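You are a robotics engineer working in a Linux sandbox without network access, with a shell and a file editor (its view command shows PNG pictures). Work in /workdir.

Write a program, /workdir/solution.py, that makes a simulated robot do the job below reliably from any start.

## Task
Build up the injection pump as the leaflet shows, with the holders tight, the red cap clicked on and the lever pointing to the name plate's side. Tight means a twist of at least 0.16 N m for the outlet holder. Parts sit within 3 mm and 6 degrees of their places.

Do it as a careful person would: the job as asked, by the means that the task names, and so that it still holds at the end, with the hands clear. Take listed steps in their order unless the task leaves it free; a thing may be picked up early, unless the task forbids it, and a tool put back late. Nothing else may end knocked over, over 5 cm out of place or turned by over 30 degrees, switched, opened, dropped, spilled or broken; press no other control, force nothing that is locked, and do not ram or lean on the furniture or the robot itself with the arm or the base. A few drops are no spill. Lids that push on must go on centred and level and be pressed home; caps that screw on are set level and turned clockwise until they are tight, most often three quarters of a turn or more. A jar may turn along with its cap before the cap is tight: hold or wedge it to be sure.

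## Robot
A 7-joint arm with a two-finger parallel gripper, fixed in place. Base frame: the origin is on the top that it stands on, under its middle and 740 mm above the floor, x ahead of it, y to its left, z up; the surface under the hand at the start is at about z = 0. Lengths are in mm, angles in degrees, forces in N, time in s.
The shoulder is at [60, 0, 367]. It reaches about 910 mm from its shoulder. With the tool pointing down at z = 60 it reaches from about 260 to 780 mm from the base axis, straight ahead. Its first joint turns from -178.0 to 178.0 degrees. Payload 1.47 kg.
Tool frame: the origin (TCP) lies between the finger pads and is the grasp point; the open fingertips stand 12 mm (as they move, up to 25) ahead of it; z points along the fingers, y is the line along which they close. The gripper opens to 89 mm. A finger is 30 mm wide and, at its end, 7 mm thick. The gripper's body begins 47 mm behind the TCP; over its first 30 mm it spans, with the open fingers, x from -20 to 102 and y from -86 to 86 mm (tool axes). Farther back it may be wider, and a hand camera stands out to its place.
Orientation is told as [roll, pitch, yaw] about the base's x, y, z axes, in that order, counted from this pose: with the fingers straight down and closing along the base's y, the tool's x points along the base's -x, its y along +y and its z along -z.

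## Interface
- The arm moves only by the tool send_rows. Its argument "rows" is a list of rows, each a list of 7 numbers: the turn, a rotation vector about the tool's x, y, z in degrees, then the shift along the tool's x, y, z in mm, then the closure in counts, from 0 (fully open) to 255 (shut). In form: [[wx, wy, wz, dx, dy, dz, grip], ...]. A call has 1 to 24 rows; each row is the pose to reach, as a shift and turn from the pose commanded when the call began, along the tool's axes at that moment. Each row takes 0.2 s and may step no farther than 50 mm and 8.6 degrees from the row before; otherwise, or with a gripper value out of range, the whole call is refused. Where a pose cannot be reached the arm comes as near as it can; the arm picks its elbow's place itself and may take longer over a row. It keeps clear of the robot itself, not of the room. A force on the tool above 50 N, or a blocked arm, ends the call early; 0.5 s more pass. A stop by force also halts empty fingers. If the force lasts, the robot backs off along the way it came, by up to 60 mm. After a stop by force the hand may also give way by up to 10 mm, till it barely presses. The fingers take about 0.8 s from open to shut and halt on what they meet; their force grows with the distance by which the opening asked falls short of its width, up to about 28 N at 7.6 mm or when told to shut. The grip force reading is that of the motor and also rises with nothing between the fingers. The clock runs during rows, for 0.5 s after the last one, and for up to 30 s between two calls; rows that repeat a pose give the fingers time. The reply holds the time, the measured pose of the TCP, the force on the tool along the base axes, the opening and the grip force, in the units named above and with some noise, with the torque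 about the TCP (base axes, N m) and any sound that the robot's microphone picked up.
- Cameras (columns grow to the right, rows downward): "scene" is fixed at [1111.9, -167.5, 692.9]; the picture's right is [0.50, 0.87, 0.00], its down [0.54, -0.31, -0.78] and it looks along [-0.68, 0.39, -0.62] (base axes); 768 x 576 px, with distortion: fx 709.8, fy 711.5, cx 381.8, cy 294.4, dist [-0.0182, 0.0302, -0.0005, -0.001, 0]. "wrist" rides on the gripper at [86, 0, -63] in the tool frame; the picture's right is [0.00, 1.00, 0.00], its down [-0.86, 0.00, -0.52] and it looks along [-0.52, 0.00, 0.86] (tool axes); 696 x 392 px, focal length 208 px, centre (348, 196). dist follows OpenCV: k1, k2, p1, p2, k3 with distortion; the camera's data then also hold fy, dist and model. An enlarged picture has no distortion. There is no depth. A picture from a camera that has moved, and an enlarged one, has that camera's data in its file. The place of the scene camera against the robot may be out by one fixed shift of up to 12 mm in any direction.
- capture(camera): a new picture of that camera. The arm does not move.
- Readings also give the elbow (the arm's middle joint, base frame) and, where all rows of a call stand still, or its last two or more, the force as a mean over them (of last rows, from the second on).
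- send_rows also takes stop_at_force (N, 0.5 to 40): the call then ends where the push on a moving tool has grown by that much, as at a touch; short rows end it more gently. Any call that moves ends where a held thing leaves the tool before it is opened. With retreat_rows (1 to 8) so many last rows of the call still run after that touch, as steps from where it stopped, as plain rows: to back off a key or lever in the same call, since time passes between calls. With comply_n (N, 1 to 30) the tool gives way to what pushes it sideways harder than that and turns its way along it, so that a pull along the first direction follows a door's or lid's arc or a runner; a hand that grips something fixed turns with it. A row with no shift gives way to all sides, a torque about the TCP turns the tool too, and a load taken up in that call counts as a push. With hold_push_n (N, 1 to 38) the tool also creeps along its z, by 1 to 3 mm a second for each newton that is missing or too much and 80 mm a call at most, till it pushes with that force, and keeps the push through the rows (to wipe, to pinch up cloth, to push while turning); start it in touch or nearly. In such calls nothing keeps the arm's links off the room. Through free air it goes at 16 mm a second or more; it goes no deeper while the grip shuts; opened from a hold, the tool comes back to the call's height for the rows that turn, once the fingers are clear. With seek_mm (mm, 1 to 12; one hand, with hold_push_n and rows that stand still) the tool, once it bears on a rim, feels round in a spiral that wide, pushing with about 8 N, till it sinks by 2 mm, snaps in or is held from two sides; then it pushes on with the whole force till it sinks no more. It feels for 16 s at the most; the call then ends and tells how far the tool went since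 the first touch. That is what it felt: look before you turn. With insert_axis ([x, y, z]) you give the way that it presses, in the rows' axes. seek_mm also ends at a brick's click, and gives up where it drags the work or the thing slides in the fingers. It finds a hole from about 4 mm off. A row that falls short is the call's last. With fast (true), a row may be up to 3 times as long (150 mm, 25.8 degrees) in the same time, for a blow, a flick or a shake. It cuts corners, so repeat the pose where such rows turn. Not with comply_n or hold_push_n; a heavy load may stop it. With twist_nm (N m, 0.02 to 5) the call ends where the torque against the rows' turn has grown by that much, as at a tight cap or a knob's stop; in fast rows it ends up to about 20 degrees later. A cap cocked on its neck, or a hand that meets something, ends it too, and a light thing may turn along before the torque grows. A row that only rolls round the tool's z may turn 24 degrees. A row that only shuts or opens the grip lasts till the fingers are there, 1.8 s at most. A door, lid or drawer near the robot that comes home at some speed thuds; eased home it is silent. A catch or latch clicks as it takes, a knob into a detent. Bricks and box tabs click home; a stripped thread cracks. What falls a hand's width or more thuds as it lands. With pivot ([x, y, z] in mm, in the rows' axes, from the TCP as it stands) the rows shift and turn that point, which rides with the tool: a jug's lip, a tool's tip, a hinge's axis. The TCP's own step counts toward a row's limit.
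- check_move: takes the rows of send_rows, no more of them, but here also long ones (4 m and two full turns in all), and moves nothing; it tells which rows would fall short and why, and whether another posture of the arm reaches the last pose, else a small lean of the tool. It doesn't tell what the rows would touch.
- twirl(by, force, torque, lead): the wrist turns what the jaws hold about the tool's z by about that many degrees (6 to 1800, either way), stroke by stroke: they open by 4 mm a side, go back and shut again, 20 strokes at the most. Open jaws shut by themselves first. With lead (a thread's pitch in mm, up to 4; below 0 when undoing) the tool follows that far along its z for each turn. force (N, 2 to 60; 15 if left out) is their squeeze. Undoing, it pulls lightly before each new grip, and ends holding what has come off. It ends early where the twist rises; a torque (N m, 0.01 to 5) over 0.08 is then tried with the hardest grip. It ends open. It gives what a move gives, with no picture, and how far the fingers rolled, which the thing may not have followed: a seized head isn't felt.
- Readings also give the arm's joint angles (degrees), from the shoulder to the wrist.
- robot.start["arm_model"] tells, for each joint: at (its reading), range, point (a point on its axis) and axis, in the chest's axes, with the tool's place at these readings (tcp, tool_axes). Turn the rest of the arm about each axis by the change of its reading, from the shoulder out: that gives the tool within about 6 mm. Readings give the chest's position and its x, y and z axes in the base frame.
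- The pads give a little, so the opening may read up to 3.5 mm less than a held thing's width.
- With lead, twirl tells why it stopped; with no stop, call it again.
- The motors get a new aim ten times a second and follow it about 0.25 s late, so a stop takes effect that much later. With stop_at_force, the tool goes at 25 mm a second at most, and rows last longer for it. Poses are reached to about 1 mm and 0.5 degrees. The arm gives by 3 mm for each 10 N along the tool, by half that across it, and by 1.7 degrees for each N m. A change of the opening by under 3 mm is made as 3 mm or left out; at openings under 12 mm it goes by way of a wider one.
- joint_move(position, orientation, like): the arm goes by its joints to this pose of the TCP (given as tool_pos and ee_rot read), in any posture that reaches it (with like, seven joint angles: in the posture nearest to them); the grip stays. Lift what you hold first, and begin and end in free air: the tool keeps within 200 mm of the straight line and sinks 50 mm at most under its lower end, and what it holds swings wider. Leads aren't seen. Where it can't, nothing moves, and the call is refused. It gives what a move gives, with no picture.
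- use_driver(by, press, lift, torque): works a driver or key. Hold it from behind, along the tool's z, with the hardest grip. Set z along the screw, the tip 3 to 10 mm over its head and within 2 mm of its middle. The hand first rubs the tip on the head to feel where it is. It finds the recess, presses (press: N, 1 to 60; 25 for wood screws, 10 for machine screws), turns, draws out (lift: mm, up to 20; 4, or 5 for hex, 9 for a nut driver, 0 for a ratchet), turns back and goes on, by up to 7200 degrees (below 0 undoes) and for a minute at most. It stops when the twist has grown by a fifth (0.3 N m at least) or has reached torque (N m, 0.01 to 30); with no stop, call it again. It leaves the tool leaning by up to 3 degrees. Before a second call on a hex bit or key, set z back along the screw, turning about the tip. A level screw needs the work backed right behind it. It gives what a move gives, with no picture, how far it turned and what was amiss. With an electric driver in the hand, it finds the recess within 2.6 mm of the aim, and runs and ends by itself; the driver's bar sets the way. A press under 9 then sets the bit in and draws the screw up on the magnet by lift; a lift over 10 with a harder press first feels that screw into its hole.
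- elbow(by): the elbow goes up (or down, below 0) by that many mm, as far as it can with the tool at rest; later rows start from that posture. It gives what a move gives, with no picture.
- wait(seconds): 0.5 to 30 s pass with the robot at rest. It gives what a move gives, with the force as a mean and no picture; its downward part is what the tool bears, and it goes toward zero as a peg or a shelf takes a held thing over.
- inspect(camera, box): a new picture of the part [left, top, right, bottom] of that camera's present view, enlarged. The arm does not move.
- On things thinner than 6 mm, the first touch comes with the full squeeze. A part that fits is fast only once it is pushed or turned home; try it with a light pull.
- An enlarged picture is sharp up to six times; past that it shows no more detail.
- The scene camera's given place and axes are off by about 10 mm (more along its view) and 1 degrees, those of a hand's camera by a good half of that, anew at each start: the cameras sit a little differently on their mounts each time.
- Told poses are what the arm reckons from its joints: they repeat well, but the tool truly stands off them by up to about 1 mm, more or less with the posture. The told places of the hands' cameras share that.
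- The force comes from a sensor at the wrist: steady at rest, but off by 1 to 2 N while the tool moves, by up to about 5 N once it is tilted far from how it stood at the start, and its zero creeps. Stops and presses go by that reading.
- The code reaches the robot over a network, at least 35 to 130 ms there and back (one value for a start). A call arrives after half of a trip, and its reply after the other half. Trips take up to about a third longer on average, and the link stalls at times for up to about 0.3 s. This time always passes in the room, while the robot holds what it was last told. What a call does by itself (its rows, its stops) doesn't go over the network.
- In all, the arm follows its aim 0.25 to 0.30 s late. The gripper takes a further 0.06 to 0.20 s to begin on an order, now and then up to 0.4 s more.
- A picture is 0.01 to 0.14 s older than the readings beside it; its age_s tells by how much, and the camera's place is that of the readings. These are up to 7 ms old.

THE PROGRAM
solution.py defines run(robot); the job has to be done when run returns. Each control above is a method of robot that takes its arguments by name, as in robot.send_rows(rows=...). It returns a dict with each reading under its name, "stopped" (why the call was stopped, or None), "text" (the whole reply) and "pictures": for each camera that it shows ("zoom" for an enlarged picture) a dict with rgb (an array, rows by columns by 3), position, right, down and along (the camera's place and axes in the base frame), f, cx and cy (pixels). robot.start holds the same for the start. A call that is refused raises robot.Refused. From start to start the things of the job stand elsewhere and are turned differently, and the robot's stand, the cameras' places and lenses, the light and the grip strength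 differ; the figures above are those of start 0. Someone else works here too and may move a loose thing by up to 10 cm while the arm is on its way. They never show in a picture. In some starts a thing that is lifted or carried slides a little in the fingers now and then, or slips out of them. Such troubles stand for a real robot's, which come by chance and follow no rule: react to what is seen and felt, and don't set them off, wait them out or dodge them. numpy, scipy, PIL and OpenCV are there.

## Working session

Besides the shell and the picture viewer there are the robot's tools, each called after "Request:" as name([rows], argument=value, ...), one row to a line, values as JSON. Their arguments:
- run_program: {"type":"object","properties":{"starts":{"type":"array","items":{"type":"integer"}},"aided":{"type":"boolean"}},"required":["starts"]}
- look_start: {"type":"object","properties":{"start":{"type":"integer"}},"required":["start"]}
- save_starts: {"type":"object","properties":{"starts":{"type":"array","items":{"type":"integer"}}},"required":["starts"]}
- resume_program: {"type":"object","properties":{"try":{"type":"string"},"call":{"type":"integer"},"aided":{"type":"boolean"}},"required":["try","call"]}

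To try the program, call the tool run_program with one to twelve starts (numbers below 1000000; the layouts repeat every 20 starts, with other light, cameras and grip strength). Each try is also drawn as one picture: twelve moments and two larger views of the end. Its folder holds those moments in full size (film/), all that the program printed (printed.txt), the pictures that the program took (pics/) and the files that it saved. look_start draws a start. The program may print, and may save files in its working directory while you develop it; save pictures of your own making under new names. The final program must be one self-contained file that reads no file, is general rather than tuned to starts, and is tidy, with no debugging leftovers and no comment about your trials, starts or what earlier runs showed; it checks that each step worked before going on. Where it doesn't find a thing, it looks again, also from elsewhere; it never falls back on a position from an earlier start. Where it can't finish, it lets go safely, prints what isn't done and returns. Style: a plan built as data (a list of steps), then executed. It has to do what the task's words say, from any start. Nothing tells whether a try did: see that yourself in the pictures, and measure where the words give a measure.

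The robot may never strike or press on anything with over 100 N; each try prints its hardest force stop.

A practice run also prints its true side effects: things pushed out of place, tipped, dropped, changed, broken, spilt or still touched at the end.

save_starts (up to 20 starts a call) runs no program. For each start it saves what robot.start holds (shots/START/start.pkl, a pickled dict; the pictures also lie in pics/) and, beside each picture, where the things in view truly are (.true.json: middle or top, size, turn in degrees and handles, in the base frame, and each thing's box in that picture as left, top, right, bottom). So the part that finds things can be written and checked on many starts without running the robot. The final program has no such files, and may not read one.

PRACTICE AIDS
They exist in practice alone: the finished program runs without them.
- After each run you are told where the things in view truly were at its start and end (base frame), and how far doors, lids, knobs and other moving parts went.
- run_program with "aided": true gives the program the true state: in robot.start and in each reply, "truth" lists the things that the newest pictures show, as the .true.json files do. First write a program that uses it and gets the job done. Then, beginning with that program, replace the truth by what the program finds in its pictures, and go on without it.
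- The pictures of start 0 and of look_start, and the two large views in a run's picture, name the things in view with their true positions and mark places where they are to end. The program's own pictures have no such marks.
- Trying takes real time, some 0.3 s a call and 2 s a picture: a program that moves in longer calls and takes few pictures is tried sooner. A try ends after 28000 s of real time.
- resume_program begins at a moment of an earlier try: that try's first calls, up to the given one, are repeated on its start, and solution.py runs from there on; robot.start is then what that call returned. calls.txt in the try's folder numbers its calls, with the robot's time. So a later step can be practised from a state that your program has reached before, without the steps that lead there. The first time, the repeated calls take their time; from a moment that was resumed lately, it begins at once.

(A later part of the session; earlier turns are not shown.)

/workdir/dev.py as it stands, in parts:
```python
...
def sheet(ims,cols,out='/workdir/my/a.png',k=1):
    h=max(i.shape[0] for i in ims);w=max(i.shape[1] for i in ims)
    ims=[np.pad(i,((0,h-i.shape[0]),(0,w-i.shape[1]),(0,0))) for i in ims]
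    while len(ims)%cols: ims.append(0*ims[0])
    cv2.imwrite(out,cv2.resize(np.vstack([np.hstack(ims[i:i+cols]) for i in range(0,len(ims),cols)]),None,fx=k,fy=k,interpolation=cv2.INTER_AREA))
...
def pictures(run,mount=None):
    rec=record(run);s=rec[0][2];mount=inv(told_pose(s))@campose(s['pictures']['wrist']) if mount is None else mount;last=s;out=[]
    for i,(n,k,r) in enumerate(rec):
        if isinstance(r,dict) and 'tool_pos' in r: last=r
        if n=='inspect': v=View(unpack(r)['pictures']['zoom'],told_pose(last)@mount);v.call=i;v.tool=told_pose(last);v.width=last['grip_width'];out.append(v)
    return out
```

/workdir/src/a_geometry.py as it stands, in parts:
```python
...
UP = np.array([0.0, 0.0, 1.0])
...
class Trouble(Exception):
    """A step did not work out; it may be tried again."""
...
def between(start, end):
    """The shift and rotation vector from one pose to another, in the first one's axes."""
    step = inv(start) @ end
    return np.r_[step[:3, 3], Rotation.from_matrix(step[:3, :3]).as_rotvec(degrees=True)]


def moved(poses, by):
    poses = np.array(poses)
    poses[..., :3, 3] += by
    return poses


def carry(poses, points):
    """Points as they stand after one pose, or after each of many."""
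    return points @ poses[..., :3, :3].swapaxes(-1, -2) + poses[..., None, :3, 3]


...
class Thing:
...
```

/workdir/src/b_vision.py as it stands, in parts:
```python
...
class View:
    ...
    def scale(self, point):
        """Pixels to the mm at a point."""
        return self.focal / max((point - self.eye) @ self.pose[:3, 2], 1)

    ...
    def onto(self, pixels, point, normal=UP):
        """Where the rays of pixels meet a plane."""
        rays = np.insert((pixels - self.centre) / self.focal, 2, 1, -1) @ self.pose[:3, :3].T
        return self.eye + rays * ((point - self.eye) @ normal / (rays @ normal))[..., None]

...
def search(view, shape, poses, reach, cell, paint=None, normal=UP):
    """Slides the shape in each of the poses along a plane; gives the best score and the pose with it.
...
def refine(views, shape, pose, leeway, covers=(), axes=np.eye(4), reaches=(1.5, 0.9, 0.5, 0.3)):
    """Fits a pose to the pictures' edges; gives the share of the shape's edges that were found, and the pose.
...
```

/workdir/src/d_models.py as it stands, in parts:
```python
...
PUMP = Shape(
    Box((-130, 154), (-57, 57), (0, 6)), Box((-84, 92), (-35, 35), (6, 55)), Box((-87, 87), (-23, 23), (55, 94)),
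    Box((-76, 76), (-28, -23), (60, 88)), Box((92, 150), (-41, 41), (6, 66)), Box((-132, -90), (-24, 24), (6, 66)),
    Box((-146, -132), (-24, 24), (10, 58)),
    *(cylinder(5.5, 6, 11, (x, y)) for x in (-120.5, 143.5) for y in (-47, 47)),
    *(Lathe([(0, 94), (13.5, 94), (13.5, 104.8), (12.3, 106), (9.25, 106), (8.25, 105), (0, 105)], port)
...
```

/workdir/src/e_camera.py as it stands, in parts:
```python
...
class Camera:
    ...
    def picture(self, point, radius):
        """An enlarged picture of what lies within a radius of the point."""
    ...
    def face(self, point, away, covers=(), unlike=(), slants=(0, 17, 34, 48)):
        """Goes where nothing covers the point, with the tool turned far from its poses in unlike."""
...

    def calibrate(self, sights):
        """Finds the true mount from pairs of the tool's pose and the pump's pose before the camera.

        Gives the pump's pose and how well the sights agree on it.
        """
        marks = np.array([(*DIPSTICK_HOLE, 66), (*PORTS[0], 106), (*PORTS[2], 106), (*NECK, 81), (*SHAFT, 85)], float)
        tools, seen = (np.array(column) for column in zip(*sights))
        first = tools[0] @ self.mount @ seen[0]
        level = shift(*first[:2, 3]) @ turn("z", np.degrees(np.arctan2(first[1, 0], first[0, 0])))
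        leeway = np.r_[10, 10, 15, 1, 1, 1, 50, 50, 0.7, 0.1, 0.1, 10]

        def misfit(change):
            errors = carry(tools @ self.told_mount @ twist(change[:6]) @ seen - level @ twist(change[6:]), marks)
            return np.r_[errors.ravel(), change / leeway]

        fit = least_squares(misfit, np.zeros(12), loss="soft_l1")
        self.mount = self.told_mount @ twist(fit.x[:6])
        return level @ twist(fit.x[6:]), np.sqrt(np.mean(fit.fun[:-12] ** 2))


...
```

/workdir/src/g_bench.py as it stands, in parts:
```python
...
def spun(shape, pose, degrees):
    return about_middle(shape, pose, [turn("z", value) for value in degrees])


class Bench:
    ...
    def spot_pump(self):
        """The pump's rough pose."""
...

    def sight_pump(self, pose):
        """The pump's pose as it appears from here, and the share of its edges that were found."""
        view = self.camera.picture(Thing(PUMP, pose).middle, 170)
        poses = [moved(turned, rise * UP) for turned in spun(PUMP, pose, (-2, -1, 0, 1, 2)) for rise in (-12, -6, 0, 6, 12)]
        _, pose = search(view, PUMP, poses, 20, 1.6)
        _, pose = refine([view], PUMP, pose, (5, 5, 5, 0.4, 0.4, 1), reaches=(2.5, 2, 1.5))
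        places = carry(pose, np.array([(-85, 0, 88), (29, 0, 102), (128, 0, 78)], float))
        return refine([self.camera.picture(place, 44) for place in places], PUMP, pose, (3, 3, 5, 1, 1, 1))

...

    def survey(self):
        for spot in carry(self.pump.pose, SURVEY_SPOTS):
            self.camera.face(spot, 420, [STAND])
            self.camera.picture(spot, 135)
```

Request:
run_program(starts=[0,23,5,22])

```text
start 0: the program ran to its end; ended at 74 s after 74 calls; force stops 0; side effects: none; picture: runs/014_start0/film.png
truly, at the start (base frame, mm): pumping element middle [610.0, 71.0, 26.0], turned 35.0 degrees; delivery valve middle [590.0, 325.0, 53.0], turned 0.0 degrees; delivery spring middle [590.0, 275.0, 57.0], turned 0.0 degrees; pumping element middle [754.0, 206.0, 26.0], turned 20.0 degrees; delivery valve middle [640.0, 325.0, 53.0], turned 0.0 degrees; delivery spring middle [640.0, 275.0, 57.0], turned 0.0 degrees; pumping element middle [441.0, 223.0, 26.0], turned -107.0 degrees; delivery valve middle [690.0, 325.0, 53.0], turned 0.0 degrees; delivery spring middle [690.0, 275.0, 57.0], turned 0.0 degrees; dipstick middle [751.0, 393.0, 8.0], turned -147.0 degrees; speed lever middle [194.0, 123.0, 8.0], turned 140.0 degrees; outlet holder middle [407.0, 44.0, 17.0], turned 89.0 degrees; outlet holder middle [311.0, 201.0, 17.0], turned 50.0 degrees; outlet holder middle [518.0, 408.0, 17.0], turned 94.0 degrees; breather cap middle [443.0, 427.0, 10.0], turned -33.0 degrees; pump parts block middle [640.0, 300.0, 27.0], turned 0.0 degrees
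truly, at the end (base frame, mm): pumping element middle [610.0, 71.0, 26.0], turned 35.0 degrees; delivery valve middle [590.0, 325.0, 53.0], turned 0.0 degrees; delivery spring middle [590.0, 275.0, 57.0], turned 0.0 degrees; pumping element middle [754.0, 206.0, 26.0], turned 20.0 degrees; delivery valve middle [640.0, 325.0, 53.0], turned 0.0 degrees; delivery spring middle [640.0, 275.0, 57.0], turned 0.0 degrees; pumping element middle [441.0, 223.0, 26.0], turned -107.0 degrees; delivery valve middle [690.0, 325.0, 53.0], turned 0.0 degrees; delivery spring middle [690.0, 275.0, 57.0], turned 0.0 degrees; dipstick middle [751.0, 393.0, 8.0], turned -147.0 degrees; speed lever middle [194.0, 123.0, 8.0], turned 140.0 degrees; outlet holder middle [407.0, 44.0, 17.0], turned 89.0 degrees; outlet holder middle [311.0, 201.0, 17.0], turned 50.0 degrees; outlet holder middle [518.0, 408.0, 17.0], turned 94.0 degrees; breather cap middle [443.0, 427.0, 10.0], turned -33.0 degrees; leaflet middle [357.0, 597.0, 133.0], turned 3.0 degrees
rough [369.29 308.84  55.  ] 0.5754221677780151 [333.84 323.88]
sight 0.8312236286919831 [ 1.03 -3.88  7.16 -0.09  0.   -0.3 ]
sight 0.853125 [ 6.94  9.94  0.92  0.23 -0.18  0.02]
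sight 0.7112989323843416 [-0.22 -0.3   0.12  0.01  0.08  0.01]
sight 0.7553956834532374 [-0.05  0.23 -0.3   0.17 -0.02  0.02]
sight 0.7492134831460674 [ 0.22  0.02  0.11  0.05 -0.1   0.06]
disagreement 0.10766415255715198
[ 4.19  0.43  9.08 -0.09  0.18 -0.07] [340.5  324.98  -0.12]
88.28893613815308

start 23: the program ran to its end; ended at 73 s after 74 calls; force stops 0; side effects: none; picture: runs/014_start23/film.png
truly, at the start (base frame, mm): pumping element middle [239.0, -363.0, 10.0], turned -89.0 degrees; delivery valve middle [330.0, -615.0, 53.0], turned -90.0 degrees; delivery spring middle [280.0, -615.0, 57.0], turned -90.0 degrees; pumping element middle [433.0, -745.0, 26.0], turned -93.0 degrees; delivery valve middle [331.0, -665.0, 53.0], turned -90.0 degrees; delivery spring middle [281.0, -665.0, 57.0], turned -90.0 degrees; pumping element middle [395.0, -533.0, 26.0], turned 38.0 degrees; delivery valve middle [331.0, -715.0, 53.0], turned -90.0 degrees; delivery spring middle [281.0, -715.0, 57.0], turned -90.0 degrees; dipstick middle [273.0, -551.0, 8.0], turned -89.0 degrees; speed lever middle [150.0, -351.0, 8.0], turned 80.0 degrees; outlet holder middle [153.0, -452.0, 17.0], turned -73.0 degrees; outlet holder middle [49.0, -253.0, 17.0], turned 177.0 degrees; outlet holder middle [57.0, -574.0, 17.0], turned -90.0 degrees; breather cap middle [221.0, -223.0, 10.0], turned 177.0 degrees
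truly, at the end (base frame, mm): pumping element middle [239.0, -363.0, 10.0], turned -89.0 degrees; delivery valve middle [330.0, -615.0, 53.0], turned -90.0 degrees; delivery spring middle [280.0, -615.0, 57.0], turned -90.0 degrees; pumping element middle [433.0, -745.0, 26.0], turned -93.0 degrees; delivery valve middle [331.0, -665.0, 53.0], turned -90.0 degrees; delivery spring middle [281.0, -665.0, 57.0], turned -90.0 degrees; pumping element middle [395.0, -533.0, 26.0], turned 38.0 degrees; delivery valve middle [331.0, -715.0, 53.0], turned -90.0 degrees; delivery spring middle [281.0, -715.0, 57.0], turned -90.0 degrees; dipstick middle [273.0, -551.0, 8.0], turned -89.0 degrees; speed lever middle [150.0, -351.0, 8.0], turned 80.0 degrees; outlet holder middle [153.0, -452.0, 17.0], turned -73.0 degrees; outlet holder middle [49.0, -253.0, 17.0], turned 177.0 degrees; outlet holder middle [57.0, -574.0, 17.0], turned -90.0 degrees; breather cap middle [221.0, -223.0, 10.0], turned 177.0 degrees; leaflet middle [555.0, -483.0, 133.0], turned -94.0 degrees
rough [ 301.09 -380.87   55.  ] 0.5930617451667786 [ 328.71 -337.11]
sight 0.8344262295081967 [ 2.01 -1.67  8.31  0.12  0.34  0.06]
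sight 0.8853711790393013 [-1.79 -6.72 -0.94  0.12 -0.16 -0.01]
sight 0.7652947719688543 [-0.06 -0.38  0.03  0.06  0.04  0.04]
sight 0.7372210223182145 [-0.02 -0.27 -0.13 -0.01 -0.06  0.05]
sight 0.7399660825325043 [-0.3  -0.16  0.2  -0.03  0.02  0.07]
disagreement 0.12401041718687127
[ 1.66 -5.12  6.26  0.08 -0.43 -0.  ] [ 325.3  -340.04    0.16]
87.0270037651062

start 5: the program ran to its end; ended at 77 s after 75 calls; force stops 0; side effects: none; picture: runs/014_start5/film.png
truly, at the start (base frame, mm): pumping element middle [806.0, 289.0, 26.0], turned 149.0 degrees; delivery valve middle [640.0, 277.0, 53.0], turned 1.0 degrees; delivery spring middle [641.0, 227.0, 57.0], turned 1.0 degrees; pumping element middle [568.0, -32.0, 26.0], turned -48.0 degrees; delivery valve middle [690.0, 278.0, 53.0], turned 1.0 degrees; delivery spring middle [691.0, 228.0, 57.0], turned 1.0 degrees; pumping element middle [495.0, 175.0, 26.0], turned -179.0 degrees; delivery valve middle [740.0, 279.0, 53.0], turned 1.0 degrees; delivery spring middle [741.0, 229.0, 57.0], turned 1.0 degrees; dipstick middle [471.0, 86.0, 8.0], turned -67.0 degrees; speed lever middle [553.0, 214.0, 8.0], turned -39.0 degrees; outlet holder middle [419.0, 105.0, 17.0], turned -68.0 degrees; outlet holder middle [478.0, 46.0, 17.0], turned 168.0 degrees; outlet holder middle [458.0, 354.0, 17.0], turned 124.0 degrees; breather cap middle [619.0, 95.0, 10.0], turned 38.0 degrees
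truly, at the end (base frame, mm): pumping element middle [806.0, 289.0, 26.0], turned 149.0 degrees; delivery valve middle [640.0, 277.0, 53.0], turned 1.0 degrees; delivery spring middle [641.0, 227.0, 57.0], turned 1.0 degrees; pumping element middle [568.0, -32.0, 26.0], turned -48.0 degrees; delivery valve middle [690.0, 278.0, 53.0], turned 1.0 degrees; delivery spring middle [691.0, 228.0, 57.0], turned 1.0 degrees; pumping element middle [495.0, 175.0, 26.0], turned -179.0 degrees; delivery valve middle [740.0, 279.0, 53.0], turned 1.0 degrees; delivery spring middle [741.0, 229.0, 57.0], turned 1.0 degrees; dipstick middle [471.0, 86.0, 8.0], turned -67.0 degrees; speed lever middle [553.0, 214.0, 8.0], turned -39.0 degrees; outlet holder middle [419.0, 105.0, 17.0], turned -68.0 degrees; outlet holder middle [478.0, 46.0, 17.0], turned 168.0 degrees; outlet holder middle [458.0, 354.0, 17.0], turned 124.0 degrees; breather cap middle [619.0, 95.0, 10.0], turned 38.0 degrees; leaflet middle [510.0, 500.0, 133.0], turned 0.0 degrees
rough [398.5  268.34  55.  ] 0.5797451734542847 [395.59 277.33]
sight 0.7984555984555984 [ 2.85  0.07 12.19  0.26  0.03  0.51]
sight 0.8293233082706767 [-7.17 -1.83  1.08  0.29 -0.19 -0.03]
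sight 0.7471751412429378 [ 0.87  0.18 -0.54  0.34 -0.2  -0.05]
sight 0.7340328467153284 [ 0.22  0.44 -0.05  0.23 -0.35 -0.02]
sight 0.7104736490993996 [-0.44  0.66 -0.48  0.23 -0.    0.04]
disagreement 0.18495334446293663
[ 2.05  0.45 15.03  0.14 -0.33  0.67] [390.6  275.52  -0.46]
91.33982133865356

start 22: the program crashed; ended at 50 s after 55 calls; force stops 0; side effects: none; picture: runs/014_start22/film.png
truly, at the start (base frame, mm): pumping element middle [639.0, 413.0, 26.0], turned -31.0 degrees; delivery valve middle [620.0, 318.0, 53.0], turned -3.0 degrees; delivery spring middle [618.0, 268.0, 57.0], turned -3.0 degrees; pumping element middle [616.0, 89.0, 26.0], turned -78.0 degrees; delivery valve middle [670.0, 316.0, 53.0], turned -3.0 degrees; delivery spring middle [668.0, 266.0, 57.0], turned -3.0 degrees; pumping element middle [442.0, 433.0, 26.0], turned 47.0 degrees; delivery valve middle [720.0, 313.0, 53.0], turned -3.0 degrees; delivery spring middle [718.0, 263.0, 57.0], turned -3.0 degrees; dipstick middle [763.0, 271.0, 8.0], turned -21.0 degrees; speed lever middle [337.0, 209.0, 8.0], turned -156.0 degrees; outlet holder middle [449.0, 131.0, 17.0], turned -142.0 degrees; outlet holder middle [508.0, 140.0, 17.0], turned 40.0 degrees; outlet holder middle [725.0, 114.0, 17.0], turned 169.0 degrees; breather cap middle [552.0, 229.0, 10.0], turned -147.0 degrees
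truly, at the end (base frame, mm): pumping element middle [639.0, 413.0, 26.0], turned -31.0 degrees; delivery valve middle [620.0, 318.0, 53.0], turned -3.0 degrees; delivery spring middle [618.0, 268.0, 57.0], turned -3.0 degrees; pumping element middle [616.0, 89.0, 26.0], turned -78.0 degrees; delivery valve middle [670.0, 316.0, 53.0], turned -3.0 degrees; delivery spring middle [668.0, 266.0, 57.0], turned -3.0 degrees; pumping element middle [442.0, 433.0, 26.0], turned 47.0 degrees; delivery valve middle [720.0, 313.0, 53.0], turned -3.0 degrees; delivery spring middle [718.0, 263.0, 57.0], turned -3.0 degrees; dipstick middle [763.0, 271.0, 8.0], turned -21.0 degrees; speed lever middle [337.0, 209.0, 8.0], turned -156.0 degrees; outlet holder middle [449.0, 131.0, 17.0], turned -142.0 degrees; outlet holder middle [508.0, 140.0, 17.0], turned 40.0 degrees; outlet holder middle [725.0, 114.0, 17.0], turned 169.0 degrees; breather cap middle [552.0, 229.0, 10.0], turned -147.0 degrees; pump nut middle [105.0, 300.0, 90.0], turned 0.0 degrees
rough [381.59 289.78  55.  ] 0.507927656173706 [398.54 331.12]
sight 0.8174735670562048 [-0.06 -0.26  8.88 -0.15  0.12  0.59]
sight 0.87940234791889 [-19.7   -8.15   1.47   0.05   0.08   0.01]
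sight 0.7168539325842697 [-0.64 -0.22  0.54 -0.11  0.35 -0.17]
sight 0.7446134347275032 [-0.12 -0.33  0.24 -0.11  0.04 -0.01]
sight 0.5636363636363636 [-3.63  1.36 -2.47  0.71  0.82  0.06]
sight 0.8661879895561357 [ 0.59 -0.17  0.34  0.09 -0.08  0.01]
sight 0.7575360419397117 [ 0.53 -0.05  0.24  0.07 -0.04  0.01]
sight 0.7520537714712472 [ 0.05 -0.22 -0.2  -0.01 -0.01 -0.04]
Traceback (most recent call last):
  File "solution.py", line 814, in run
    t=_tm.time();b=Bench(Recorder(robot));m=b.camera.mount.copy();b.find_pump();print(between(m,b.camera.mount),b.pump.pose[:3,3]);_pk.dump((b.camera.mount,b.pump.pose),open('calib.pkl','wb'));b.survey()
                                                                  ~~~~~~~~~~~^^
  File "solution.py", line 790, in find_pump
    raise Trouble("the pump could not be measured")
<run_path>.Trouble: the pump could not be measured
```

```bash
cd /workdir; python3 - <<'E'
s=open('src/g_bench.py').read()
a=s.index("    def sight_pump");b=s.index("    def survey")
s=s[:a]+'''    def sight_pump(self, pose, rough):
        """The share of the pump's edges that were found from here, and its pose as it appears."""
        if rough:
            view = self.camera.picture(Thing(PUMP, pose).middle, 170)
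            poses = [moved(turned, rise * UP) for turned in spun(PUMP, pose, range(-2, 3)) for rise in range(-18, 19, 6)]
            _, pose = search(view, PUMP, poses, 35, 1.6)
            _, pose = refine([view], PUMP, pose, (5, 5, 5, 0.4, 0.4, 1), reaches=(2.5, 2, 1.5))
        places = carry(pose, np.array([(-85, 0, 88), (29, 0, 102), (128, 0, 78)], float))
        views = [self.camera.picture(place, 44) for place in places]
        return max((refine(views, PUMP, search(views[1], PUMP, [moved(pose, rise * UP)], 4, 0.5)[1], (3, 3, 5, 1, 1, 1))
                    for rise in (-3, 0, 3)), key=lambda fit: fit[0])

    def find_pump(self):
        """Finds the pump, and from several views of it also how the wrist camera sits on its mount."""
        pose, sights, tried = self.spot_pump(), [], []
        for slant in (0, 0, 30, 30, 30, 0, 15, 30, 15, 0):
            self.camera.face(carry(pose, np.array([(8.0, 0, 85)]))[0], 300 + 2 * slant, unlike=tried, slants=(slant, 15))
            tried.append(self.arm.pose)
            share, seen = self.sight_pump(pose, rough=len(sights) < 2)
            print("sight", share, between(pose, seen))
            if share > 0.6:
                sights.append((share, self.arm.pose, inv(self.arm.pose @ self.camera.mount) @ seen))
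                pose, disagreement = self.camera.calibrate(*list(zip(*sights))[1:])
                if disagreement > 0.45:
                    sights.pop(np.argmin([sight[0] for sight in sights]))
                elif len(sights) == 5:
                    print("disagreement", disagreement)
                    self.pump = Thing(PUMP, pose)
                    return
        raise Trouble("the pump could not be measured")

'''+s[b:]
open('src/g_bench.py','w').write(s)
s=open('src/e_camera.py').read()
s=s.replace("def calibrate(self, sights):","def calibrate(self, tools, seen):").replace("Finds the true mount from pairs of the tool's pose and the pump's pose before the camera.","Finds the true mount from poses of the tool and the pump's poses before the camera there.").replace("        tools, seen = (np.array(column) for column in zip(*sights))\n","").replace("carry(tools @ self.told_mount","carry(np.array(tools) @ self.told_mount")
open('src/e_camera.py','w').write(s)
E
cat > t15.py <<'E'
from dev import *
run=sys.argv[1]
m,P=pickle.load(open('runs/%s/calib.pkl'%run,'rb'));V=pictures(run,m)[-13:]
sheet([v.image[...,::-1].astype(np.uint8) for v in V],3,k=.9);print([round(v.scale(v.onto(v.size/2,np.zeros(3))),2) for v in V])
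E
python3 t15.py 014_start5
```

```text
[np.float64(1.33), np.float64(1.33), np.float64(1.32), np.float64(1.32), np.float64(1.32), np.float64(1.33), np.float64(1.32), np.float64(1.33), np.float64(1.32), np.float64(1.25), np.float64(1.33), np.float64(1.32), np.float64(0.38)]
```

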